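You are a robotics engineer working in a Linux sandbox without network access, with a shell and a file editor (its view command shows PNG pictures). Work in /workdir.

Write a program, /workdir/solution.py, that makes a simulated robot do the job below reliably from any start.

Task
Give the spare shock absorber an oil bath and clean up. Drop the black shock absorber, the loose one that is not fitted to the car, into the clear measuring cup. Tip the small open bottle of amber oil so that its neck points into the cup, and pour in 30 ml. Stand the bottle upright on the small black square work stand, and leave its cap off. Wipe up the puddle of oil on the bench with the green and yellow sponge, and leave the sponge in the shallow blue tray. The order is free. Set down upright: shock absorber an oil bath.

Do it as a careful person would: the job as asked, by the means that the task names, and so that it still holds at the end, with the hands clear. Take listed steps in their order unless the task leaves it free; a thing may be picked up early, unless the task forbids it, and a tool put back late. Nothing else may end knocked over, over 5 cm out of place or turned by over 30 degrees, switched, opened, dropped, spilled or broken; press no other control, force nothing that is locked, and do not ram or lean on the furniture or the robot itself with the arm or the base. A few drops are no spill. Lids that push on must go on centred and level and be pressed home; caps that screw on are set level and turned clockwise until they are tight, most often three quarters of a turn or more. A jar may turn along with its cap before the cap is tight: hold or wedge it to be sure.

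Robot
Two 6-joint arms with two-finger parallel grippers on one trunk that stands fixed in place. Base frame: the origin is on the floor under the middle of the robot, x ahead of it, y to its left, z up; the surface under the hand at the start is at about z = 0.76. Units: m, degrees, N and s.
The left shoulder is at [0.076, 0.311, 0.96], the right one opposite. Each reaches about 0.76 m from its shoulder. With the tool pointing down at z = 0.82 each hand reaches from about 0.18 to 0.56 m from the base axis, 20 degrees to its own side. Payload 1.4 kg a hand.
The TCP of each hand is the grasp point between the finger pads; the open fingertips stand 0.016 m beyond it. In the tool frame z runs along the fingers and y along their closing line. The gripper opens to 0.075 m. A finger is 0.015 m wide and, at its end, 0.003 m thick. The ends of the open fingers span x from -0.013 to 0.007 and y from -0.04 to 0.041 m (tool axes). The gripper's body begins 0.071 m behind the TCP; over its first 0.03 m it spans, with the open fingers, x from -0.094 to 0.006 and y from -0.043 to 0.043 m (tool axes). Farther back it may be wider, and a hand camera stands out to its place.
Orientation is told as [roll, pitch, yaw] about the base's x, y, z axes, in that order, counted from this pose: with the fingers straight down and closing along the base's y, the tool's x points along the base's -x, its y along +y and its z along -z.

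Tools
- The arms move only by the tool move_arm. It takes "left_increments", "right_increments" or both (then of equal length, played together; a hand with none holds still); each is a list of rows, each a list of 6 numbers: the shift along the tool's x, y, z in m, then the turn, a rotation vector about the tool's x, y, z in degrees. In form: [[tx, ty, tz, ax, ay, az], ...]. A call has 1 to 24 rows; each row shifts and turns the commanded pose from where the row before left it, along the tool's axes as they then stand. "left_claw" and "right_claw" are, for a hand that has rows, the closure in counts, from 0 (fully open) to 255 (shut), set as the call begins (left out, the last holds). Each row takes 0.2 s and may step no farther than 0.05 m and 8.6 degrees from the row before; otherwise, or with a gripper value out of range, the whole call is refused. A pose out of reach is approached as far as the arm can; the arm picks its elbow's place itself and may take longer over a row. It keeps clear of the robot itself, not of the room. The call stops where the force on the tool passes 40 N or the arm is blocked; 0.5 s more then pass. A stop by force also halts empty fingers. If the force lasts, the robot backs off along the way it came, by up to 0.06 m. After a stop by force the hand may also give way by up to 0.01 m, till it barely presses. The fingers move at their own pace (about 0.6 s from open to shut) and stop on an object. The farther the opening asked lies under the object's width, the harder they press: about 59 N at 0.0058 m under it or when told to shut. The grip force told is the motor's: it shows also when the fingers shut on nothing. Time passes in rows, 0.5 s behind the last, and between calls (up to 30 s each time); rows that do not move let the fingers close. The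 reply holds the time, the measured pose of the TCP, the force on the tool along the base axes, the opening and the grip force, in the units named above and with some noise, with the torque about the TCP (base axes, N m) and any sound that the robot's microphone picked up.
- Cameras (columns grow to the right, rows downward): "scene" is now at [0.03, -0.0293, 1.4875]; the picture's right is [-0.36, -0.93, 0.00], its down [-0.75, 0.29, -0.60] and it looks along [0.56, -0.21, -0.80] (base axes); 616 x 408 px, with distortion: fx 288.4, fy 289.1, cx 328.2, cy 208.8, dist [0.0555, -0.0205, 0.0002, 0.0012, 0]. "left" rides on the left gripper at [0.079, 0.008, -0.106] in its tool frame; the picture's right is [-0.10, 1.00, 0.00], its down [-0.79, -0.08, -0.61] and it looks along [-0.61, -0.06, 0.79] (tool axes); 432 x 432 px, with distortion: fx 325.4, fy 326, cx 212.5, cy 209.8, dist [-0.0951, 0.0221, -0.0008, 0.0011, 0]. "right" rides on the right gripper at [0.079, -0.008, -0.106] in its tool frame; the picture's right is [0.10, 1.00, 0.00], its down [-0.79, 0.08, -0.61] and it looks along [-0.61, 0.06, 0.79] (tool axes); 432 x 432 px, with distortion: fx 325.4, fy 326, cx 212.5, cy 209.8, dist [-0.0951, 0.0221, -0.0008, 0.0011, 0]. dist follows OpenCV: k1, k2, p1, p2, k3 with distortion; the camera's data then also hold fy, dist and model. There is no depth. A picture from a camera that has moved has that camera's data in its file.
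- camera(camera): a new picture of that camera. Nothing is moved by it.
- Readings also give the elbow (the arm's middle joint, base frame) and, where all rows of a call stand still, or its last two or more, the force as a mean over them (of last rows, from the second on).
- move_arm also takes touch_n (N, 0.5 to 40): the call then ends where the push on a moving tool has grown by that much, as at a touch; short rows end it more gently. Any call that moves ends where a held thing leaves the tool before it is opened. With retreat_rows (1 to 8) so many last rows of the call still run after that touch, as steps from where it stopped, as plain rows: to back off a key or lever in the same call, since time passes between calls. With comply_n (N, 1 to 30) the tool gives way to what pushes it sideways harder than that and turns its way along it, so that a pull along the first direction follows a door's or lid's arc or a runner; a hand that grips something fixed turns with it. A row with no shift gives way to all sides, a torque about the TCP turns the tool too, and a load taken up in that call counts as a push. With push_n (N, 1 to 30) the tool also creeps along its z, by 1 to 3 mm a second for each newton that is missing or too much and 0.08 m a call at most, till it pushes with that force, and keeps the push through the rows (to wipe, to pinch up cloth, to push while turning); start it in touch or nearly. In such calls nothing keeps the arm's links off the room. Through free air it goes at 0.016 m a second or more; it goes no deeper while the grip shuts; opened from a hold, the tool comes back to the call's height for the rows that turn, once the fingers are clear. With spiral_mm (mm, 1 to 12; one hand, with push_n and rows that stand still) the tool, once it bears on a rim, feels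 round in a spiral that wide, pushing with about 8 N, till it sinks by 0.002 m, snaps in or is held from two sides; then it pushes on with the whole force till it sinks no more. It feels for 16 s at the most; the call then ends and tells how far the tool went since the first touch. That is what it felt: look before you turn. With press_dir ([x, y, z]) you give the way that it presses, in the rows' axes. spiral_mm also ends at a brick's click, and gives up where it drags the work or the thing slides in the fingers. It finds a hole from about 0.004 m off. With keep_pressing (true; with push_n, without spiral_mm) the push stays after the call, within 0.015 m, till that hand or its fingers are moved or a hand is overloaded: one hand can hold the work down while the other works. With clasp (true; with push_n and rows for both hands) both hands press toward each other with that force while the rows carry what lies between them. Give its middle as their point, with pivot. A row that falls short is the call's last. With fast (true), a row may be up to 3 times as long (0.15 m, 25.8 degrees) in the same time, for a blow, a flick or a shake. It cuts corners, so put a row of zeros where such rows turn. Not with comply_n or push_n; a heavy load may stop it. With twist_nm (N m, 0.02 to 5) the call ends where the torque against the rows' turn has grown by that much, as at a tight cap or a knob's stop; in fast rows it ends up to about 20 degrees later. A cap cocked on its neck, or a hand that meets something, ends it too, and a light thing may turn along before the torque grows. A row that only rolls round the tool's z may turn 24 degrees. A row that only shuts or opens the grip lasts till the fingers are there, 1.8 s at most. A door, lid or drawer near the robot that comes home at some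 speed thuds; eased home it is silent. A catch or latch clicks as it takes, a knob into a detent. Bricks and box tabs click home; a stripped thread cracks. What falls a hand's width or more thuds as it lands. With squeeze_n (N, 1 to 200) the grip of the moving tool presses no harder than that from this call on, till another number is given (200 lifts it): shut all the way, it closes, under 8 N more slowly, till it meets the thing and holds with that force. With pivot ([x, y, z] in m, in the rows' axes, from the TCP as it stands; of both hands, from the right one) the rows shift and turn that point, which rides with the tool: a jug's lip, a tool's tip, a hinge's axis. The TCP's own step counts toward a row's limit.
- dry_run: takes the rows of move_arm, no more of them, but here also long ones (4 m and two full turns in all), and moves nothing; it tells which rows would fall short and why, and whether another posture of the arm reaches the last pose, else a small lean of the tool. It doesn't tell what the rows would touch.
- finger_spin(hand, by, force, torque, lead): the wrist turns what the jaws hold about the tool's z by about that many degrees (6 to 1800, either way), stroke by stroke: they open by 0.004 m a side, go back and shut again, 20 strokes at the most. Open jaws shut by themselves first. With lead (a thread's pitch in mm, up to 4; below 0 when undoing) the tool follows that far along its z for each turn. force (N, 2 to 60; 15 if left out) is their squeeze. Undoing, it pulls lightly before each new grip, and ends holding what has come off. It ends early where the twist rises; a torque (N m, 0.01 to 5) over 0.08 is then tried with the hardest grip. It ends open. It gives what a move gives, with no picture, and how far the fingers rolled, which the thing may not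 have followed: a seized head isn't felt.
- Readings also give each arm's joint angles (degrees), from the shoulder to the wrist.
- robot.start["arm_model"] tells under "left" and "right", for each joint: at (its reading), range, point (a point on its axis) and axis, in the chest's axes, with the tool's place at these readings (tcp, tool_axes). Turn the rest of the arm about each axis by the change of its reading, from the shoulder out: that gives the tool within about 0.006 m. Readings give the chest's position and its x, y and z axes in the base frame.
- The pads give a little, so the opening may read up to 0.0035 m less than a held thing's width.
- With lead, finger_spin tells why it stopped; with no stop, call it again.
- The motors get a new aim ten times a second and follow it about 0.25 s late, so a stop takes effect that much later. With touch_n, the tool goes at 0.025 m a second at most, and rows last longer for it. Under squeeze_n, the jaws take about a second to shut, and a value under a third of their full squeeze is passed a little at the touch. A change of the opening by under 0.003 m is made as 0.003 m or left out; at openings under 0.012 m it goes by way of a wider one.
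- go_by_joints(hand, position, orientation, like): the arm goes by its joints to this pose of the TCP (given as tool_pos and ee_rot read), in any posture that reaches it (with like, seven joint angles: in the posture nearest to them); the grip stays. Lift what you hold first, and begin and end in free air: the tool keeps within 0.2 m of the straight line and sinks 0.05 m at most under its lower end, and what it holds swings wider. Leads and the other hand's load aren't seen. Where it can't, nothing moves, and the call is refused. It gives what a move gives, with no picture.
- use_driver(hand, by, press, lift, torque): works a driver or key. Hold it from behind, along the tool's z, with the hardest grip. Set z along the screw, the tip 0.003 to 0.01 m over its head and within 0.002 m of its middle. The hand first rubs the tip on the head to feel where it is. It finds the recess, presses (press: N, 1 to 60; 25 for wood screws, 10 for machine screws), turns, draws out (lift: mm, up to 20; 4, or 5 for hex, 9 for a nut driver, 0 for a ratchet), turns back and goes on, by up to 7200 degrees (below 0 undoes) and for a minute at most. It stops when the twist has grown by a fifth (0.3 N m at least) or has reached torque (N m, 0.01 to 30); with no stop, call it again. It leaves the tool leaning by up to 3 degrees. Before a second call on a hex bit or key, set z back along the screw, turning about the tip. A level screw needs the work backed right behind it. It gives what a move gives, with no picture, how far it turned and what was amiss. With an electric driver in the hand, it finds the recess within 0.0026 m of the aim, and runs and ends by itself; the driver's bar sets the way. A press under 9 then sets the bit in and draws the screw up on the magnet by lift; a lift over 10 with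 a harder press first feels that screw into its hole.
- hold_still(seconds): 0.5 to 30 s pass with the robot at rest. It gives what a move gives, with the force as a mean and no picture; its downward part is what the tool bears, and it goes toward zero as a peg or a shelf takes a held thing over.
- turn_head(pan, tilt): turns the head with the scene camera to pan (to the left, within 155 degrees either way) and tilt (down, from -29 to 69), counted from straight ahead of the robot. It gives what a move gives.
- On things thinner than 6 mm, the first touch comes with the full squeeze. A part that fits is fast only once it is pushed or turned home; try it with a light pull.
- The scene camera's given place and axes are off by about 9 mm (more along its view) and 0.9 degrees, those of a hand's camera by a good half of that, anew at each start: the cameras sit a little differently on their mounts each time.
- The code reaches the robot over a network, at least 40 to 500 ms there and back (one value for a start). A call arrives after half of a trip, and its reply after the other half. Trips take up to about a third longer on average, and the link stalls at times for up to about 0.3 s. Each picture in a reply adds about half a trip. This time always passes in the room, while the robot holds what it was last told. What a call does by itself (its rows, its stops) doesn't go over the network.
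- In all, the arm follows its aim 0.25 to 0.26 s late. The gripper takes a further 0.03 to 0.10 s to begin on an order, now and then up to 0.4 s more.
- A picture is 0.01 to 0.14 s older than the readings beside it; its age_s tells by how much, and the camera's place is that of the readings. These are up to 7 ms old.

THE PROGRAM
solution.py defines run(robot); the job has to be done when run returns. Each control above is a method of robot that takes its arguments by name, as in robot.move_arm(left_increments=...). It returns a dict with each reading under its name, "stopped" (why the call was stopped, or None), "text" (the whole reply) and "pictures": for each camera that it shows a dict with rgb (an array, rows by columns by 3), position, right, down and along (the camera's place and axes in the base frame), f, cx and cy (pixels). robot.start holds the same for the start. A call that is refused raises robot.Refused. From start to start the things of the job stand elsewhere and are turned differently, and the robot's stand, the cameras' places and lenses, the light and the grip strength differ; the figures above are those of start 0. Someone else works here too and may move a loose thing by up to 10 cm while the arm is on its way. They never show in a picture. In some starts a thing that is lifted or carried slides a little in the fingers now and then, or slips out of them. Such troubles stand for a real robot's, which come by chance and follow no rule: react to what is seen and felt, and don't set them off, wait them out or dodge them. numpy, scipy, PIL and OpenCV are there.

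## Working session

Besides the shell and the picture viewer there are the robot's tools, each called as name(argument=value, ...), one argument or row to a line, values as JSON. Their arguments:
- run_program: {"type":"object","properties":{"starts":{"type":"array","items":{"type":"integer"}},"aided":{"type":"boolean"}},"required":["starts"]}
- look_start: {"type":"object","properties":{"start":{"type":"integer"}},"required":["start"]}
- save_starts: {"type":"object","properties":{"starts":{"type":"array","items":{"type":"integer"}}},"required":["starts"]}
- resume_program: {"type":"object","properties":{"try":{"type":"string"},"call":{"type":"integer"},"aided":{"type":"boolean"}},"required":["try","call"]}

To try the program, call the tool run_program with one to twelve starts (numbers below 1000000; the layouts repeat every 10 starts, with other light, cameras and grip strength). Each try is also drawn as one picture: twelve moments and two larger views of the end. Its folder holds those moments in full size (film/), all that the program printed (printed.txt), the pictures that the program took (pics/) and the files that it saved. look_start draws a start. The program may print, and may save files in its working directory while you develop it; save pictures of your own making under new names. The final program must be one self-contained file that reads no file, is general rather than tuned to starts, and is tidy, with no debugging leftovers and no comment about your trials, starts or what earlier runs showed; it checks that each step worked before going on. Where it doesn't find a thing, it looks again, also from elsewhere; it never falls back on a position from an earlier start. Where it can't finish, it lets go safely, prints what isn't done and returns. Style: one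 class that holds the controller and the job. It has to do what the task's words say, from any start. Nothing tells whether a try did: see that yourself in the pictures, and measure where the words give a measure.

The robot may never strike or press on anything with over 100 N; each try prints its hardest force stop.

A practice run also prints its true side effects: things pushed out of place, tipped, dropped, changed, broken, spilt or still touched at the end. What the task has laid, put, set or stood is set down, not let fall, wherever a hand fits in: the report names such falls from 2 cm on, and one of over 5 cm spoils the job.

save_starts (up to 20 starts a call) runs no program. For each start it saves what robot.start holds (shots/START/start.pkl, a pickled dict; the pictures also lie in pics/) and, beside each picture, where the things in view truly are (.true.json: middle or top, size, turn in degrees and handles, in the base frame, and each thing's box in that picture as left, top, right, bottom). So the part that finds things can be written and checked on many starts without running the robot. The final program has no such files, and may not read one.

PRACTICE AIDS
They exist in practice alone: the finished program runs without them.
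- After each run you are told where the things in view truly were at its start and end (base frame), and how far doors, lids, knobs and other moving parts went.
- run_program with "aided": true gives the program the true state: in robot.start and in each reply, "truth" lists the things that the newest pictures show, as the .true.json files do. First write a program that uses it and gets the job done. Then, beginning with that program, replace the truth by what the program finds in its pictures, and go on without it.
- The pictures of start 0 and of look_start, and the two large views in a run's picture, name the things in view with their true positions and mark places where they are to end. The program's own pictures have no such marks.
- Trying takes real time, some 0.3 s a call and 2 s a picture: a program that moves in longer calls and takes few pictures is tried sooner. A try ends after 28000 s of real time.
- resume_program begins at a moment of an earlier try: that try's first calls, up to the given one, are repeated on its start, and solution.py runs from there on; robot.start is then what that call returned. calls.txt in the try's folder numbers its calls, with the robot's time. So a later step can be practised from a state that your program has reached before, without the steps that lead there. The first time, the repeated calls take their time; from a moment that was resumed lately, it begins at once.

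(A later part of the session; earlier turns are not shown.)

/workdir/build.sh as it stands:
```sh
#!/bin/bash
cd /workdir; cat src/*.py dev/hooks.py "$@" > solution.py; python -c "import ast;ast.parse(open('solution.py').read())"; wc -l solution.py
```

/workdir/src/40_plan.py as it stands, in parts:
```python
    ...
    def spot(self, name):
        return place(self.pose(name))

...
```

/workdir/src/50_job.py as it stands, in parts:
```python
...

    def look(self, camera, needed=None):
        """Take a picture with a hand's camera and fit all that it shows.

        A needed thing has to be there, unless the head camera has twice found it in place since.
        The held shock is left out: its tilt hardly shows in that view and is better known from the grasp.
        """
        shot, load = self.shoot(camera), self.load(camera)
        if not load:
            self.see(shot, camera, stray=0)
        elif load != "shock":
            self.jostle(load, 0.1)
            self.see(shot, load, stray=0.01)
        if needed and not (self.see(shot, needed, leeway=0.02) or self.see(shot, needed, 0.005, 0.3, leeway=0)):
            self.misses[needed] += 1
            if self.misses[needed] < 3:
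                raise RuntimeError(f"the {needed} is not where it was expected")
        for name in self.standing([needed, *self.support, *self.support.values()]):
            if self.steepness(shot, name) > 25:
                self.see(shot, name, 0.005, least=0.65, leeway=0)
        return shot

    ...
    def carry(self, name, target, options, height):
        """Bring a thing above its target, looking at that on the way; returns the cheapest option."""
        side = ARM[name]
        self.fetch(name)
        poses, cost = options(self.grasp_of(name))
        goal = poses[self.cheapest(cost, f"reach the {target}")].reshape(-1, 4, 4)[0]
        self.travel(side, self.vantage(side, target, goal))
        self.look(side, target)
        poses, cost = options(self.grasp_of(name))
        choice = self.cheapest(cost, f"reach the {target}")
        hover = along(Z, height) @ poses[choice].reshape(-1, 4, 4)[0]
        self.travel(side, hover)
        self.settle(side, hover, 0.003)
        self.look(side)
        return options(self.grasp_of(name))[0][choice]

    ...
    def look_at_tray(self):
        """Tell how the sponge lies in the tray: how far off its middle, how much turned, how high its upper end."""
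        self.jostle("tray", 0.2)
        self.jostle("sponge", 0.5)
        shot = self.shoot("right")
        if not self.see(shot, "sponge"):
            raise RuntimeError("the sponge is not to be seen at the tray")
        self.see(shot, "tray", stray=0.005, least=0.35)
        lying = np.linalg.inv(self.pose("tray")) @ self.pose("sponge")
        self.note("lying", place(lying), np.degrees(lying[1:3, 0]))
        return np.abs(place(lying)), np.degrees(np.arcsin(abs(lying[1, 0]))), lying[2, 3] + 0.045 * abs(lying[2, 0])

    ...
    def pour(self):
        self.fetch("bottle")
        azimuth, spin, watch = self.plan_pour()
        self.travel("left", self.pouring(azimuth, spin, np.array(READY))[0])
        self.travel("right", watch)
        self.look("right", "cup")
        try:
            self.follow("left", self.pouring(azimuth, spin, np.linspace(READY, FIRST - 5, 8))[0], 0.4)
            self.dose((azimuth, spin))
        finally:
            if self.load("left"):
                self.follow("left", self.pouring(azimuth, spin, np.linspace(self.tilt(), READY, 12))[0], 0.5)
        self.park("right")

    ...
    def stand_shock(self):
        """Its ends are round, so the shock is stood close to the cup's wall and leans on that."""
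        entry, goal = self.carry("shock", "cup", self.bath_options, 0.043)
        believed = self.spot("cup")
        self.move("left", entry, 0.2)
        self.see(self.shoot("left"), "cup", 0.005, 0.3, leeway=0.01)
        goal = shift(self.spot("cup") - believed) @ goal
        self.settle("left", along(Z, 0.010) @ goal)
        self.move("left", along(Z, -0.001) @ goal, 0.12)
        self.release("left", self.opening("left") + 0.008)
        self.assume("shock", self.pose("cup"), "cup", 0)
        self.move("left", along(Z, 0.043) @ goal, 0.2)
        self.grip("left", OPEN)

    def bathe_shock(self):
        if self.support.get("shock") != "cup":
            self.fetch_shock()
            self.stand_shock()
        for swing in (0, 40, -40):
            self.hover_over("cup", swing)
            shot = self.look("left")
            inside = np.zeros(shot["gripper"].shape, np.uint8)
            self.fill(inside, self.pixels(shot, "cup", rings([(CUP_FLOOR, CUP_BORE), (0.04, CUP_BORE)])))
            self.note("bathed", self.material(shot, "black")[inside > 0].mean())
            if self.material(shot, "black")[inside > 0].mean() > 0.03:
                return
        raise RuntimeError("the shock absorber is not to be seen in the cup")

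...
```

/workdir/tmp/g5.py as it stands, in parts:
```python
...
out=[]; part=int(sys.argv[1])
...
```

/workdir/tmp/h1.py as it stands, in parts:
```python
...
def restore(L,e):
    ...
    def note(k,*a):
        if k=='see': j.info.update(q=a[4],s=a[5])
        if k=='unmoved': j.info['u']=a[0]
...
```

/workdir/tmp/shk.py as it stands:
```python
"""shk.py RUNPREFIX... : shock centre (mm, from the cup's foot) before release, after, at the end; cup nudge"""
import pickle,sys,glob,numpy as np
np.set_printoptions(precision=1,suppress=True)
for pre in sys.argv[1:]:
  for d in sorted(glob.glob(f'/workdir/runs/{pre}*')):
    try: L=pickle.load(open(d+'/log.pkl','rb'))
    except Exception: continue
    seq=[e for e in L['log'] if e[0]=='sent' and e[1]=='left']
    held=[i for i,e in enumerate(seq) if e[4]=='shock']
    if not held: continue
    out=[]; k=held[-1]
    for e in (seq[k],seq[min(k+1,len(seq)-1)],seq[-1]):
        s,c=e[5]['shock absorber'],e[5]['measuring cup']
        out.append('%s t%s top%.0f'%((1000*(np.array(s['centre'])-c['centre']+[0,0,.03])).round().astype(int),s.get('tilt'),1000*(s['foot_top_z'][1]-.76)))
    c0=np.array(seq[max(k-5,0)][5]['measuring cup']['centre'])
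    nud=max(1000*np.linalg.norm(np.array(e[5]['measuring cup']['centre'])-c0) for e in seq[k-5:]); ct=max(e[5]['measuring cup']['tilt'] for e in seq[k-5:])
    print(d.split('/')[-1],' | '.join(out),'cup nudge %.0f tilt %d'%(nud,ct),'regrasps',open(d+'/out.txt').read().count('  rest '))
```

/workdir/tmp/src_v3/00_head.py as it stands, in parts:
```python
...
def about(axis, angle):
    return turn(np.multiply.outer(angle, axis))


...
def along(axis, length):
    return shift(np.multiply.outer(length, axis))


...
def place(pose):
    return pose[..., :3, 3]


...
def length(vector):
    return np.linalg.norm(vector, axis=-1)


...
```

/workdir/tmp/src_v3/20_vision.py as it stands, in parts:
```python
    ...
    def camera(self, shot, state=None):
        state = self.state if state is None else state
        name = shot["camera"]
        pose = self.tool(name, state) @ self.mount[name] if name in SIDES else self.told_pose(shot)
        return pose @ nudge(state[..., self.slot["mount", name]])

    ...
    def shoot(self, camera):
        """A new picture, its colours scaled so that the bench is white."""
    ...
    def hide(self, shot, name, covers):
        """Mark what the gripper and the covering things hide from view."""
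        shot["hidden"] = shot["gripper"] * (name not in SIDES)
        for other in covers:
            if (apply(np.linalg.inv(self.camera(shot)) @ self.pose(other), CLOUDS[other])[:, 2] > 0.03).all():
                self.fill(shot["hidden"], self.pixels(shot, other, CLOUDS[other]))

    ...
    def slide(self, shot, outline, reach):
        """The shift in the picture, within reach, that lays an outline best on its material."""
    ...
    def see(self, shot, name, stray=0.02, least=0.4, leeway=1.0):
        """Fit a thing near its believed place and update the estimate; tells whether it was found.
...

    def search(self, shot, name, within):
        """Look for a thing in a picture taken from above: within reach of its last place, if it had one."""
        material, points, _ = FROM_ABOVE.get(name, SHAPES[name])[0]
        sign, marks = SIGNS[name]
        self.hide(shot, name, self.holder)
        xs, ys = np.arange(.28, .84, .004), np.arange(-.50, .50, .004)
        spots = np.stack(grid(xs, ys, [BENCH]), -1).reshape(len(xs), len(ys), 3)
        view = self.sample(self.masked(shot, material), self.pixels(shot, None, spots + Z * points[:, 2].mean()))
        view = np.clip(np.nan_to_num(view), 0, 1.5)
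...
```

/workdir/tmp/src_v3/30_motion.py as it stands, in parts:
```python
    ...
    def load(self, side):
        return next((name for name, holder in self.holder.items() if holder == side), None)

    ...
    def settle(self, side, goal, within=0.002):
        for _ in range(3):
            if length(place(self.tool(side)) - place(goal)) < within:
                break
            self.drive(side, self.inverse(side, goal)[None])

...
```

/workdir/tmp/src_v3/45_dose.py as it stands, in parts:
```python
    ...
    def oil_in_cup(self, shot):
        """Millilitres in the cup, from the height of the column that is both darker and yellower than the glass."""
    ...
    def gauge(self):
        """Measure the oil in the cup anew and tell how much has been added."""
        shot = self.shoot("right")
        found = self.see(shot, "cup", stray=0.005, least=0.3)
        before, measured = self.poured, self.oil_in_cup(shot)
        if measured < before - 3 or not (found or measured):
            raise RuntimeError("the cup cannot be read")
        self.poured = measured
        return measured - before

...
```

```bash
cd /workdir; cp -r src tmp/src_v4; python3 - <<'E'
def sub(f,a,b):
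    s=open(f).read(); assert s.count(a)==1,(f,a,s.count(a)); open(f,'w').write(s.replace(a,b))
J='src/50_job.py'
sub(J,'''    def look(self, camera, needed=None):
        """Take a picture with a hand's camera and fit all that it shows.

        A needed thing has to be there, unless the head camera has twice found it in place since.
''','''    def insist(self, name, seen):
        """A thing has to be seen in its place, unless the head camera has twice found it there since."""
        if not seen:
            self.misses[name] += 1
            if self.misses[name] < 3:
                raise RuntimeError(f"the {name} is not where it was expected")

    def look(self, camera, needed=None):
        """Take a picture with a hand's camera and fit all that it shows; a needed thing has to be there.

''')
sub(J,'''        if needed and not (self.see(shot, needed, leeway=0.02) or self.see(shot, needed, 0.005, 0.3, leeway=0)):
            self.misses[needed] += 1
            if self.misses[needed] < 3:
                raise RuntimeError(f"the {needed} is not where it was expected")
''','''        if needed:
            self.insist(needed, self.see(shot, needed, leeway=0.02) or self.see(shot, needed, 0.005, 0.3, leeway=0))
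''')
sub(J,'''        self.settle(side, hover, 0.003)
        self.look(side)
''','''        self.settle(side, hover, 0.003)
        self.insist(target, self.glimpse(self.look(side), target, name))
''')
sub(J,'''        self.see(shot, "tray", stray=0.005, least=0.35)
''','''        self.insist("tray", self.see(shot, "tray", stray=0.005, least=0.35) or self.glimpse(shot, "tray", "sponge"))
''')
sub(J,'''        self.see(self.shoot("left"), "cup", 0.005, 0.3, leeway=0.01)
''','''        self.insist("cup", self.see(self.shoot("left"), "cup", 0.005, 0.45, leeway=0.01))
''')
sub(J,'''            shot = self.look("left")
            inside''','''            shot = self.look("left")
            if not self.see(shot, "cup", 0.005, 0.3, leeway=0.01):
                continue
            inside''')
sub(J,'''        self.look("right", "cup")
        try:''','''        self.look("right", "cup")
        self.gauge()
        try:''')
sub('src/45_dose.py','''        found = self.see(shot, "cup", stray=0.005, least=0.3)
        before, measured = self.poured, self.oil_in_cup(shot)
        if measured < before - 3 or not (found or measured):
''','''        found = self.see(shot, "cup", stray=0.005, least=0.55)
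        before, measured = self.poured, self.oil_in_cup(shot)
        self.insist("cup", found or measured)
        if measured < before - 3:
''')
sub('src/20_vision.py','''    def search(self, shot, name, within):''','''    def glimpse(self, shot, name, cover):
        """Tell whether the little that shows of a thing past a cover is where it should be."""
        self.hide(shot, name, [cover])
        outline = self.outline(shot, name)[0]
        reach = 0.008 * shot["f"] / length(self.spot(name) - place(self.camera(shot)))
        self.note("glimpse", name, self.slide(shot, outline, reach)[1] if outline else -1)
        return bool(outline) and self.slide(shot, outline, reach)[1] > 0.3

    def search(self, shot, name, within):''')
E
cd tmp; cat > h5.py <<'E'
from h1 import *
def one(d):
    L=pickle.load(open(d+'/log.pkl','rb')); out=[]
    if 'left' not in L['start']['pictures']: return []
    sh=[e for e in L['log'] if e[0]=='shoot']; cam=lambda e:L['pics'][e[1]]['camera']
    for e in [e for e in sh if cam(e)=='right' and e[2]['support'].get('sponge')=='tray' and 'bottle' not in e[2]['holder'] and 'seat_sponge' not in e[2]['done']]:
        j,shot=restore(L,e)
        if not j.see(shot,'sponge'): continue
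        st,cov,an=j.state.copy(),j.cov.copy(),j.anchor['tray']
        def chk():
            a=j.see(shot,'tray',stray=.005,least=.35); return a,j.glimpse(shot,'tray','sponge')
        t=chk(); fp=[]
        if 'stow_sponge' not in e[2]['done']:
          for r in(.06,.09):
            for a in range(0,360,90):
                j.state,j.cov=st.copy(),cov.copy(); j.anchor['tray']=about(Z,a)@along(X,r)@about(Z,-a)@an; fp.append(chk())
        out.append(('stow_sponge' in e[2]['done'],d.split('/')[-1],e[1],t,fp))
    return out
if __name__=='__main__':
    ds=[d for d in sorted(glob.glob('/workdir/runs/02[1-9]*')+glob.glob('/workdir/runs/03*')) if glob.glob(d+'/log.pkl')]
    R=[r for o in ProcessPoolExecutor(4).map(one,ds) for r in o]
    for k in(False,True):
        S=[r for r in R if r[0]==k]; t=np.array([r[3] for r in S]); print('seat' if k else 'stow',len(S),t.mean(0),t.any(1).mean(),[r[1:3] for r in S if not any(r[3])])
    fp=np.array([x for r in R for x in r[4]]); print('false',fp.mean(0),fp.any(1).mean())
E
time OMP_NUM_THREADS=1 python3 h5.py 2>&1 | tail -5
```

```text
stow 52 [0.942 1.   ] 1.0 []
seat 115 [1. 1.] 1.0 []
false [0.053 0.05 ] 0.052884615384615384
real	0m17.887s
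user	0m32.179s
sys	0m1.956s
```

```bash
cd /workdir; ./build.sh
```

```text
1553 solution.py
```

run_program(
  starts=[192,193,199],
  aided=true,
)

```text
start 192: the program ran to its end; ended at 258 s after 153 calls; force stops 0; side effects: none; picture: runs/034_start192/film.png
truly, at the start (base frame, m): shock absorber middle [0.506, 0.197, 0.768], turned -7.0 degrees; measuring cup middle [0.558, 0.275, 0.79], turned 0.0 degrees; shock oil bottle middle [0.575, -0.028, 0.814], turned 178.0 degrees; car work stand top [0.67, 0.1, 0.81], turned 180.0 degrees; sponge middle [0.421, -0.134, 0.776]; parts tray middle [0.549, -0.167, 0.77], turned -51.0 degrees; battery pack middle [0.705, -0.17, 0.771], turned -94.0 degrees; battery pack middle [0.775, -0.16, 0.771], turned -87.0 degrees; electric motor middle [0.805, -0.32, 0.787], turned -90.0 degrees; electric motor middle [0.805, -0.38, 0.787], turned -90.0 degrees; oil bottle cap middle [0.71, -0.02, 0.768], turned -90.0 degrees
truly, at the end (base frame, m): shock absorber middle [0.572, 0.277, 0.793], turned 52.0 degrees; measuring cup middle [0.561, 0.272, 0.79], turned -3.0 degrees; shock oil bottle middle [0.667, 0.097, 0.864], turned -165.0 degrees; car work stand top [0.67, 0.1, 0.81], turned 180.0 degrees; sponge middle [0.549, -0.161, 0.78]; parts tray middle [0.548, -0.163, 0.77], turned -52.0 degrees
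truly, parts that move: front left car wheel turns from 0 (shut) to 360 (open) degrees: -0 at the start, -0 to -0 on the way, -0 at the end; front suspension arm turns from 0 (shut) to 6 (open) degrees: -0 at the start, -0 to -0 on the way, -0 at the end; front suspension arm turns from 0 (shut) to 6 (open) degrees: -0 at the start, -0 to -0 on the way, -0 at the end; front right car wheel turns from 0 (shut) to 360 (open) degrees: -0 at the start, -0 to -0 on the way, -0 at the end; right steering hub turns from -18 (shut) to 18 (open) degrees: -0 at the start, -0 to -0 on the way, -0 at the end; left steering hub turns from -18 (shut) to 18 (open) degrees: -0 at the start, -0 to -0 on the way, -0 at the end; motor shaft turns from 0 (shut) to 360 (open) degrees: 0 at the start, 0 to 0 on the way, 0 at the end; front suspension arm turns from 0 (shut) to 6 (open) degrees: -0 at the start, -0 to -0 on the way, -0 at the end
The cup was last measured at 29.2 ml of oil.

start 193: the program ran to its end; ended at 256 s after 148 calls; force stops 0; side effects: none; picture: runs/034_start193/film.png
truly, at the start (base frame, m): shock absorber middle [0.381, 0.145, 0.768], turned 108.0 degrees; measuring cup middle [0.497, 0.216, 0.79], turned -168.0 degrees; shock oil bottle middle [0.521, 0.111, 0.814], turned -24.0 degrees; car work stand top [0.62, 0.1, 0.81], turned 180.0 degrees; sponge middle [0.428, -0.181, 0.776]; parts tray middle [0.555, -0.15, 0.77], turned -167.0 degrees; battery pack middle [0.655, -0.17, 0.771], turned -94.0 degrees; solder reel middle [0.665, -0.506, 0.772], turned -90.0 degrees; electric motor middle [0.755, -0.32, 0.787], turned -90.0 degrees; battery pack middle [0.725, -0.16, 0.771], turned -87.0 degrees; electric motor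 middle [0.755, -0.38, 0.787], turned -90.0 degrees; oil bottle cap middle [0.66, -0.02, 0.768], turned -90.0 degrees; car work stand middle [0.62, 0.1, 0.785], turned -90.0 degrees; charger mode dial middle [0.831, -0.235, 0.81], turned to 0.0 degrees (shut 0.0, open 120.0)
truly, at the end (base frame, m): shock absorber middle [0.509, 0.214, 0.794], turned 13.0 degrees; measuring cup middle [0.498, 0.216, 0.79], turned -168.0 degrees; shock oil bottle middle [0.617, 0.104, 0.864], turned -65.0 degrees; car work stand top [0.62, 0.1, 0.81], turned 180.0 degrees; sponge middle [0.552, -0.152, 0.782]; parts tray middle [0.552, -0.151, 0.77], turned -168.0 degrees
truly, parts that move: charger mode dial turns from 0 (shut) to 120 (open) degrees: 0 at the start, 0 to 0 on the way, 0 at the end; front left car wheel turns from 0 (shut) to 360 (open) degrees: -0 at the start, -0 to -0 on the way, -0 at the end; front suspension arm turns from 0 (shut) to 6 (open) degrees: -0 at the start, -0 to -0 on the way, -0 at the end; left steering hub turns from -18 (shut) to 18 (open) degrees: -0 at the start, -0 to -0 on the way, -0 at the end; front suspension arm turns from 0 (shut) to 6 (open) degrees: -0 at the start, -0 to -0 on the way, -0 at the end; right steering hub turns from -18 (shut) to 18 (open) degrees: -0 at the start, -0 to -0 on the way, -0 at the end; front right car wheel turns from 0 (shut) to 360 (open) degrees: -0 at the start, -0 to -0 on the way, -0 at the end; kitchen scale tare button slides from 0 (shut) to 2 (open) mm: -0 at the start, -0 to -0 on the way, -0 at the end
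The cup was last measured at 30.0 ml of oil.

start 199: the program ran to its end; ended at 354 s after 169 calls; force stops 0; side effects: none; picture: runs/034_start199/film.png
truly, at the start (base frame, m): shock absorber middle [0.436, 0.103, 0.768], turned -36.0 degrees; measuring cup middle [0.537, 0.173, 0.79], turned 72.0 degrees; shock oil bottle middle [0.635, -0.054, 0.814], turned -162.0 degrees; car work stand top [0.67, 0.05, 0.81], turned 180.0 degrees; sponge middle [0.426, -0.165, 0.776]; parts tray middle [0.592, -0.305, 0.77], turned 67.0 degrees
truly, at the end (base frame, m): shock absorber middle [0.549, 0.167, 0.794], turned -180.0 degrees; measuring cup middle [0.54, 0.171, 0.79], turned 71.0 degrees; shock oil bottle middle [0.67, 0.05, 0.864], turned 176.0 degrees; car work stand top [0.67, 0.05, 0.81], turned 180.0 degrees; sponge middle [0.591, -0.312, 0.78]; parts tray middle [0.591, -0.311, 0.77], turned 68.0 degrees
truly, parts that move: front left car wheel turns from 0 (shut) to 360 (open) degrees: -0 at the start, -0 to -0 on the way, -0 at the end; front suspension arm turns from 0 (shut) to 6 (open) degrees: -0 at the start, -0 to -0 on the way, -0 at the end; front suspension arm turns from 0 (shut) to 6 (open) degrees: -0 at the start, -0 to -0 on the way, -0 at the end; front right car wheel turns from 0 (shut) to 360 (open) degrees: -0 at the start, -0 to -0 on the way, -0 at the end; right steering hub turns from -18 (shut) to 18 (open) degrees: -0 at the start, -0 to -0 on the way, -0 at the end; kitchen scale tare button slides from 0 (shut) to 2 (open) mm: -0 at the start, -0 to -0 on the way, -0 at the end; left steering hub turns from -18 (shut) to 18 (open) degrees: -0 at the start, -0 to -0 on the way, -0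 at the end; charger mode dial turns from 0 (shut) to 120 (open) degrees: 0 at the start, 0 to 0 on the way, 0 at the end
The cup was last measured at 30.1 ml of oil.
```

resume_program(
  try="033_start199",
  call=0,
  aided=true,
)

```text
refused: call: 1 to 195 in that try
```

```bash
cd /workdir; python3 tmp/shk.py 034; grep -h "glimpse" runs/034*/out.txt | tr '\n' ' '; ls runs | tail -3
```

```text
034_start192 [ 9 -2 34] t79 top67 | [12  2 34] t74 top67 | [11  5 33] t75 top66 cup nudge 4 tilt 0 regrasps 1
034_start193 [ 9 -1 34] t78 top67 | [11 -2 34] t73 top66 | [11 -2 34] t73 top66 cup nudge 1 tilt 0 regrasps 0
034_start199 [ 6 -3 34] t78 top67 | [ 9 -4 34] t71 top66 | [ 9 -4 34] t71 top66 cup nudge 4 tilt 0 regrasps 1
  glimpse tray 0.9438   glimpse stand 0.5539   glimpse cup 0.7244   glimpse tray 0.7857   glimpse stand 0.7254   glimpse cup 0.4413   glimpse tray 0.7821   glimpse stand 0.6036   glimpse cup 0.6307 034_start192
034_start193
034_start199
```

```bash
cd /workdir && cat build.sh final.sh && cat dev/hooks.py && wc -l src/* && cat src/50_job*
```

```text
#!/bin/bash
cd /workdir; cat src/*.py dev/hooks.py "$@" > solution.py; python -c "import ast;ast.parse(open('solution.py').read())"; wc -l solution.py
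#!/bin/bash
# tidy build without dev notes
cd /workdir; cat $(ls src/*.py | grep -v 98_note) | grep -v "self.note(" > solution.py
printf '\n\ndef run(robot):\n    OilBath(robot).run()\n' >> solution.py
python -c "import ast;ast.parse(open('solution.py').read())"; wc -l solution.py


import pickle, time, traceback
np.set_printoptions(precision=4,suppress=True,linewidth=200)
NAMES={'shock':'shock absorber','cup':'measuring cup','bottle':'shock oil bottle','stand':'car work stand','sponge':'sponge','tray':'parts tray'}
def P(*a):
    with open('out.txt','a') as f: print(*a,file=f)
class Spy:
    def __init__(s,robot): s.r=robot; s.start=robot.start; s.Refused=robot.Refused; s.truth={}; s.take(robot.start); s.pics=[]
    def take(s,r):
        for t in r.get('truth',[]) or []: s.truth[t['name']]=dict(t,t=r.get('t'))
        return r
    def camera(s,camera):
        r=s.take(s.r.camera(camera=camera)); s.pics.append(dict(r['pictures'][camera],camera=camera)); return r
    def __getattr__(s,n): return lambda **k: s.take(getattr(s.r,n)(**k))
class Dev(OilBath):
    def __init__(s,robot):
        s.log=[]; s.info={}; super().__init__(Spy(robot))
    def slim(s): return {a:b for a,b in s.reading.items() if a not in('pictures','text','arm_model','truth')}
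    def snap(s): return pickle.loads(pickle.dumps(dict(state=s.state,cov=s.cov.astype(np.float64),anchor=s.anchor,holder=s.holder,reading=s.slim(),posture=s.posture,white=s.white,truth=s.robot.truth,done=s.done,support=s.support,misses=s.misses,puddle=s.puddle,poured=s.poured)))
    def err(s,name):
        t=s.robot.truth.get(NAMES.get(name))
        if not t or name not in s.anchor: return ''
        c={'shock':.008,'cup':.03,'bottle':.054,'stand':.05,'sponge':.016,'tray':.01}[name]; T=s.pose(name)
        c=.025 if name=='stand' and t.get('centre') else c; e=(place(T@along(Z,c))-(t.get('centre') or t['top']))*1000; o='e(%.0f %.0f %.0f)'%tuple(e)
        if name in('tray','shock') and name not in s.holder: o+=' y%.0f'%((heading(T[:3,0])-t['yaw']+90)%180-90)
        if name=='bottle' and name in s.holder: o+=' t%.0f/%s'%(s.tilt(),t.get('tilt'))
        return o
    def shoot(s,camera):
        sn=s.snap(); sh=super().shoot(camera); sh['i']=len(s.robot.pics)-1; s.log.append(('shoot',sh['i'],sn)); P(f"#{sh['i']} {camera} t={s.reading['t']}"); return sh
    def see(s,shot,name,stray=0.02,least=0.4,leeway=1.0):
        s.info={}; ok=super().see(shot,name,stray,least,leeway); s.log.append(('see',shot['i'],name,stray,least,ok))
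        if s.info or least<.5: P('    ',name,'ok' if ok else 'NO',' '.join(f'{k}{v:.2f}' for k,v in s.info.items()),s.err(name))
        return ok
    def assume(s,name,pose,holder=None,size=1.0):
        if size!=1.0: s.log.append(('assume',name,pose,holder,size,s.slim()))
        super().assume(name,pose,holder,size)
    def search(s,shot,name,within):
        keep=dict(s.anchor),dict(s.support),s.state.copy(),s.cov.copy(); ok=super().search(shot,name,within); t=s.robot.truth.get(NAMES[name])
        if t:
            c=t.get('centre') or t['top']
            if not ok or length(s.spot(name)[:2]-c[:2])>.045: P('  SEARCH WRONG',name,ok,c)
        return ok
    def note(s,k,*a):
        if k=='see': s.info.update(q=a[4],s=a[5])
        elif k=='unmoved': s.info['u']=a[0]
        elif k=='search': P('  search',a[0],a[1][0],next((g for g in a[1] if length(g[1]-a[1][0][1])>.03),None))
        elif k=='sent':
            s.log.append(('sent',a[0],a[1],s.slim(),s.load(a[0]),dict(s.robot.truth)))
            if s.reading['stopped']: P('  STOPPED',s.reading['stopped'][:90],s.opening(a[0]),s.reading[a[0]+'_grip_force'])
            for k,v in s.reading.items():
                if 'leant' in k or 'out of reach' in k or 'sound' in k or 'heard' in k: P('  REMARK',k,v)
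        elif k in('grasping','releasing'):
            t=s.robot.truth.get(NAMES[a[0]],{}); side=ARM[a[0]]; P(' ',k,a[0],s.err(a[0]),t.get('centre'),t.get('tilt'),'tool',place(s.tool(side)),'open',s.opening(side),s.reading[side+'_contact_force'])
        else: P(' ',k,*[np.round(x,4) if not isinstance(x,str) else x for x in a])
    def attempt(s,step,*a):
        def wrapped(*a):
            P('==',step.__name__,*a,s.reading['t'])
            try: step(*a)
            except Exception as e: P('  TROUBLE',repr(e)); raise
        wrapped.__name__=step.__name__
        return super().attempt(wrapped,*a)
def run(robot):
    job=JOB(robot)
    try: job.run()
    except Exception: P(traceback.format_exc()); print(traceback.format_exc()[-600:])
    P('end',job.reading['t'],job.offsets('left'),job.offsets('right'))
    pickle.dump(dict(start=robot.start,log=job.log,pics=job.robot.pics),open('log.pkl','wb'))
AID=True
JOB=Dev
  100 src/00_head.py
  108 src/05_models.py
  164 src/10_state.py
  292 src/20_vision.py
  130 src/30_motion.py
  271 src/40_plan.py
   75 src/45_dose.py
  341 src/50_job.py
    2 src/98_note.py
 1483 total
    # ---------------------------------------------------------------- looking

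    def insist(self, name, seen):
        """A thing has to be seen in its place, unless the head camera has twice found it there since."""
        if not seen:
            self.misses[name] += 1
            if self.misses[name] < 3:
                raise RuntimeError(f"the {name} is not where it was expected")

    def look(self, camera, needed=None):
        """Take a picture with a hand's camera and fit all that it shows; a needed thing has to be there.

        The held shock is left out: its tilt hardly shows in that view and is better known from the grasp.
        """
        shot, load = self.shoot(camera), self.load(camera)
        if not load:
            self.see(shot, camera, stray=0)
        elif load != "shock":
            self.jostle(load, 0.1)
            self.see(shot, load, stray=0.01)
        if needed:
            self.insist(needed, self.see(shot, needed, leeway=0.02) or self.see(shot, needed, 0.005, 0.3, leeway=0))
        for name in self.standing([needed, *self.support, *self.support.values()]):
            if self.steepness(shot, name) > 25:
                self.see(shot, name, 0.005, least=0.65, leeway=0)
        return shot

    def on_bench(self, shot, material):
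        """A map of how much the bench looks like a material; it is blank where a thing hides the bench."""
        self.hide(shot, None, self.anchor)
        return self.sample(self.masked(shot, material), self.pixels(shot, None, BENCH_MAP))

    def find_puddle(self, shot):
        """Note the largest patch of oil that lies on bare bench."""
        oil, bare = self.on_bench(shot, "oil"), self.on_bench(shot, "bench")
        near = self.puddle is None or length(BENCH_MAP - self.puddle.mean(0)) < 0.08
        labels, count = ndimage.label(ndimage.binary_opening((oil > 0.5) & near, np.ones((3, 3))))
        for patch in sorted((labels == label + 1 for label in range(count)), key=np.sum, reverse=True):
            around = np.abs(ndimage.distance_transform_edt(~patch) - 5) < 2
            self.note("patch", patch.sum(), BENCH_MAP[patch].mean(0), (bare[around] < 0.5).mean())
            if (bare[around] < 0.5).mean() < 0.25:
                self.puddle = BENCH_MAP[patch]
                return

    def check_wipe(self, shot):
        """Streaks that a wipe has left become the puddle to be wiped next."""
        oil = np.maximum(self.on_bench(shot, "oil"), self.on_bench(shot, "streak"))
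        spots = BENCH_MAP[(oil > 0.5) & ndimage.minimum_filter(np.isfinite(oil), 5)]
        streaks = spots[cdist(spots, self.puddle).min(1) < 0.012]
        self.note("streaks", len(streaks))
        if len(streaks) > 3:
            self.puddle = streaks
            self.done.discard("wipe")

    def find(self, shot, name, within):
        """Tell whether a picture from above shows a thing: where it was, or else somewhere on the bench."""
        plain = name in self.anchor and self.support.get(name) != "cup"
        return plain and self.see(shot, name, 0.01, least=0.55, leeway=0.01) or self.search(shot, name, within)

    def survey(self):
        """Clear the head camera's view and find all that is still needed, from elsewhere if need be."""
        for side in ("right", "left"):
            self.park(side)
        wanted = {name for step in STEPS if step not in self.done for name in STEPS[step][0]}
        missing = [name for name in SHAPES if name in wanted and name not in self.holder]
        for camera, aim, within in (("scene", (0, 55), .14), ("scene", (15, 48), .25), ("scene", (-15, 60), 1),
                                    ("left", (.52, .15), 1), ("right", (.52, -.10), 1)):
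            if camera == "scene":
                self.reading = self.robot.turn_head(pan=aim[0], tilt=aim[1])
            elif self.load(camera):
                continue
            else:
                self.travel(camera, self.viewpoint(camera, np.r_[aim, BENCH], 0.22))
            shot = self.shoot(camera)
            missing = [name for name in missing if not self.find(shot, name, within)]
            if "wipe" not in self.done:
                self.find_puddle(shot)
            elif self.support.get("sponge") != "tray":
                self.check_wipe(shot)
            if camera in SIDES:
                self.park(camera)
            if not missing and self.puddle is not None:
                return
        self.misses.update(dict.fromkeys(missing, 0))

    def calibrate(self):
        """Look at the things from several sides with each hand, which shows up the arms' errors."""
        for side, names in (("left", ("cup", "stand", "bottle")), ("right", ("tray", "sponge"))):
            middle = np.mean([self.spot(name) for name in names], 0)
            for swing in (35, -35):
                self.travel(side, self.viewpoint(side, middle, 0.2, swing))
                self.look(side)
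            if side == "left":
                self.hover_over("cup")
                self.look(side)
                self.park(side)
        self.find_puddle(self.shots["scene"])

    def hover_over(self, name, swing=0.0):
        side = ARM.get(name, "left")
        self.travel(side, self.viewpoint(side, self.spot(name) + Z * FOOTPRINTS[name][3] / 2, 0.13, swing))

    # ---------------------------------------------------------------- handling

    def set_free(self, name):
        """Believe that a thing which has left the fingers rests on what lies below it."""
        pose, below, height = self.pose(name), None, BENCH
        for support, top in (("stand", STAND_TOP), ("tray", TRAY_FLOOR)):
            if support in self.anchor and (np.abs(place(np.linalg.inv(self.pose(support)) @ pose)[:2])
                                           < FOOTPRINTS[support][:2]).all():
                below, height = support, BENCH + top
        self.assume(name, shift(np.r_[place(pose)[:2], height]) @ about(Z, heading(pose[:3, 0])), below, 0.2)

    def fetch(self, name):
        """Take a thing unless it is held already, looking at it anew on the way there."""
        side = ARM[name]
        if self.load(side) == name:
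            return
        self.put_back(side)
        if name == "bottle":
            self.hover_over(name)
            self.look(side, name)
        wide, asked, squeeze = GRIPS[name][2:]
        way = {"bottle": self.plan_bottle, "shock": self.plan_shock, "sponge": self.plan_sponge}[name]()
        self.travel(side, self.pose(name) @ way[0])
        for stage in way[1:]:
            self.look(side, name)
            if self.opening(side) > wide + 0.005:
                self.grip(side, wide)
            self.move(side, self.pose(name) @ stage, 0.3)
        self.settle(side, self.pose(name) @ way[-1])
        self.note("grasping", name)
        self.jostle(name, 0.15)
        self.grip(side, asked, squeeze)
        if not self.holds(side, name):
            raise RuntimeError(f"the fingers missed the {name}")
        tool, pose = self.tool(side), self.pose(name)
        pose = pose @ about(Z, heading(tool[:3, 1]) - heading(pose[:3, 1]))
        pose = pose @ along(Y, place(np.linalg.inv(pose) @ tool @ along(Z, 0.015))[1])
        self.assume(name, pose, side, 0.15)
        self.origin[name] = pose
        self.move(side, self.eased(side, along(Z, 0.04) @ tool), 0.3)
        self.look(side)

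    def release(self, side, opening=OPEN):
        self.note("releasing", self.load(side))
        self.set_free(self.load(side))
        self.grip(side, opening)

    def set_down(self, side, goal):
        """Lower what the hand holds until it stands at the tool's goal, let go and back off."""
        self.move(side, along(Z, 0.010) @ goal, 0.25)
        self.settle(side, along(Z, 0.010) @ goal)
        self.move(side, along(Z, -0.003) @ goal, 0.12)
        self.release(side)
        self.move(side, self.eased(side, goal @ along(Z, -0.06)), 0.4)

    def put_back(self, side):
        """Return what a hand holds, if anything, to the place it was taken from."""
        name = self.load(side)
        if name:
            goal = self.origin[name] @ self.grasp_of(name)
            self.travel(side, self.eased(side, along(Z, 0.03) @ goal))
            self.set_down(side, goal)

    def carry(self, name, target, options, height):
        """Bring a thing above its target, looking at that on the way; returns the cheapest option."""
        side = ARM[name]
        self.fetch(name)
        poses, cost = options(self.grasp_of(name))
        goal = poses[self.cheapest(cost, f"reach the {target}")].reshape(-1, 4, 4)[0]
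        self.travel(side, self.vantage(side, target, goal))
        self.look(side, target)
        poses, cost = options(self.grasp_of(name))
        choice = self.cheapest(cost, f"reach the {target}")
        hover = along(Z, height) @ poses[choice].reshape(-1, 4, 4)[0]
        self.travel(side, hover)
        self.settle(side, hover, 0.003)
        self.insist(target, self.glimpse(self.look(side), target, name))
        return options(self.grasp_of(name))[0][choice]

    # ---------------------------------------------------------------- the job

    def wipe(self):
        if self.puddle is None:
            raise RuntimeError("the puddle has not been found")
        self.fetch("sponge")
        stroke = self.plan_stroke(self.puddle)
        self.travel("right", along(Z, 0.02) @ stroke[0])
        pressed = along(Z, -0.004) @ stroke
        self.follow("right", np.r_[along(Z, [0.006]) @ stroke[0], pressed[1:]], 0.25)
        self.move("right", pressed[1], 0.3)
        self.move("right", pressed[-1], 0.3)
        self.rise("right", 0.04)
        self.look("right")

    def look_at_tray(self):
        """Tell how the sponge lies in the tray: how far off its middle, how much turned, how high its upper end."""
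        self.jostle("tray", 0.2)
        self.jostle("sponge", 0.5)
        shot = self.shoot("right")
        if not self.see(shot, "sponge"):
            raise RuntimeError("the sponge is not to be seen at the tray")
        self.insist("tray", self.see(shot, "tray", stray=0.005, least=0.35) or self.glimpse(shot, "tray", "sponge"))
        lying = np.linalg.inv(self.pose("tray")) @ self.pose("sponge")
        self.note("lying", place(lying), np.degrees(lying[1:3, 0]))
        return np.abs(place(lying)), np.degrees(np.arcsin(abs(lying[1, 0]))), lying[2, 3] + 0.045 * abs(lying[2, 0])

    def stow_sponge(self):
        for pose in self.carry("sponge", "tray", self.tray_options, 0.0)[1:]:
            self.move("right", pose, 0.2)
        self.release("right")
        self.rise("right", 0.025)
        self.move("right", self.eased("right", self.tool("right") @ along(Z, -0.08)), 0.4)
        offset, turned, _ = self.look_at_tray()
        if self.support.get("sponge") != "tray" or offset[0] > 0.015 or offset[1] > 0.007 or turned > 8:
            raise RuntimeError("the sponge lies askew on the tray")

    def seat_sponge(self):
        """The sponge is a tight fit, so that one end stays on the rim until it is pressed in."""
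        if self.support.get("sponge") != "tray":
            raise RuntimeError("the sponge is not at the tray")
        self.hover_over("sponge")
        self.look_at_tray()
        touching, sunk = self.plan_press()
        self.grip("right", PRESS_OPENING)
        self.travel("right", touching)
        self.press("right", sunk, 11)
        self.hover_over("sponge")
        self.grip("right", OPEN)
        self.assume("sponge", self.pose("tray") @ along(Z, TRAY_FLOOR), "tray")
        if self.look_at_tray()[2] > 0.65 * TRAY_RIM:
            raise RuntimeError("the sponge still rests on the rim")

    def pour(self):
        self.fetch("bottle")
        azimuth, spin, watch = self.plan_pour()
        self.travel("left", self.pouring(azimuth, spin, np.array(READY))[0])
        self.travel("right", watch)
        self.look("right", "cup")
        self.gauge()
        try:
            self.follow("left", self.pouring(azimuth, spin, np.linspace(READY, FIRST - 5, 8))[0], 0.4)
            self.dose((azimuth, spin))
        finally:
            if self.load("left"):
                self.follow("left", self.pouring(azimuth, spin, np.linspace(self.tilt(), READY, 12))[0], 0.5)
        self.park("right")

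    def stand_bottle(self):
        self.set_down("left", self.carry("bottle", "stand", self.stand_options, 0.025))
        self.look("left", "bottle")
        if self.support.get("bottle") != "stand":
            raise RuntimeError("the bottle is beside the work stand")

    def fetch_shock(self):
        """Where the shock cannot be taken with slanted fingers, it is first laid down where it can."""
        self.fetch("shock")
        grasp = self.grasp_of("shock")
        if np.degrees(np.arcsin(grasp[0, 2])) > SLANT + 11:
            rests, cost = self.rest_options(grasp)
            self.note("rest", place(rests[cost.argmin()]), heading(rests[cost.argmin(), :3, 0]), cost.min())
            if cost.min(initial=NEVER) < NEVER:
                self.origin["shock"] = rests[cost.argmin()]
                self.put_back("left")
                self.fetch("shock")

    def stand_shock(self):
        """Its ends are round, so the shock is stood close to the cup's wall and leans on that."""
        entry, goal = self.carry("shock", "cup", self.bath_options, 0.043)
        believed = self.spot("cup")
        self.move("left", entry, 0.2)
        self.insist("cup", self.see(self.shoot("left"), "cup", 0.005, 0.45, leeway=0.01))
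        goal = shift(self.spot("cup") - believed) @ goal
        self.settle("left", along(Z, 0.010) @ goal)
        self.move("left", along(Z, -0.001) @ goal, 0.12)
        self.release("left", self.opening("left") + 0.008)
        self.assume("shock", self.pose("cup"), "cup", 0)
        self.move("left", along(Z, 0.043) @ goal, 0.2)
        self.grip("left", OPEN)

    def bathe_shock(self):
        if self.support.get("shock") != "cup":
            self.fetch_shock()
            self.stand_shock()
        for swing in (0, 40, -40):
            self.hover_over("cup", swing)
            shot = self.look("left")
            if not self.see(shot, "cup", 0.005, 0.3, leeway=0.01):
                continue
            inside = np.zeros(shot["gripper"].shape, np.uint8)
            self.fill(inside, self.pixels(shot, "cup", rings([(CUP_FLOOR, CUP_BORE), (0.04, CUP_BORE)])))
            self.note("bathed", self.material(shot, "black")[inside > 0].mean())
            if self.material(shot, "black")[inside > 0].mean() > 0.03:
                return
        raise RuntimeError("the shock absorber is not to be seen in the cup")

    def regroup(self):
        """Open the empty hands, take the arms out of the way and look at the bench again."""
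        for side in SIDES:
            if not self.load(side) and self.opening(side) < OPEN - 0.003:
                self.grip(side, OPEN)
            if not self.load(side) and place(self.tool(side))[2] < 0.92:
                self.rise(side, 0.06)
        self.survey()

    def attempt(self, action, *arguments):
        try:
            action(*arguments)
            return True
        except Exception as trouble:
            print(f"{action.__name__}: {trouble}")
            return False

    def run(self):
        """Work through the steps and try again where one fails.

        After every other failure the hands put back what they hold and the other half of the job goes first.
        """
        self.attempt(self.regroup)
        if not self.attempt(self.calibrate):
            self.attempt(self.regroup)
        tries = {step: count for step, (_, count, _) in STEPS.items()}
        order = list(STEPS)
        while step := next((step for step in order if step not in self.done and tries[step]), None):
            tries[step] -= 1
            if self.attempt(getattr(self, step)):
                self.done.add(step)
            elif tries[step] % 2 == 0:
                order = order[3:] + order[:3]
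                for side in SIDES:
                    self.attempt(self.put_back, side)
            if step not in self.done or "bottle" not in self.holder:
                self.attempt(self.regroup)
        for side in SIDES:
            self.attempt(self.put_back, side)
            self.attempt(self.park, side)
        print(f"The cup was last measured at {self.poured:.1f} ml of oil.")
        for step, (_, _, amiss) in STEPS.items():
            if step not in self.done:
                print(f"Not done: {amiss}.")
```

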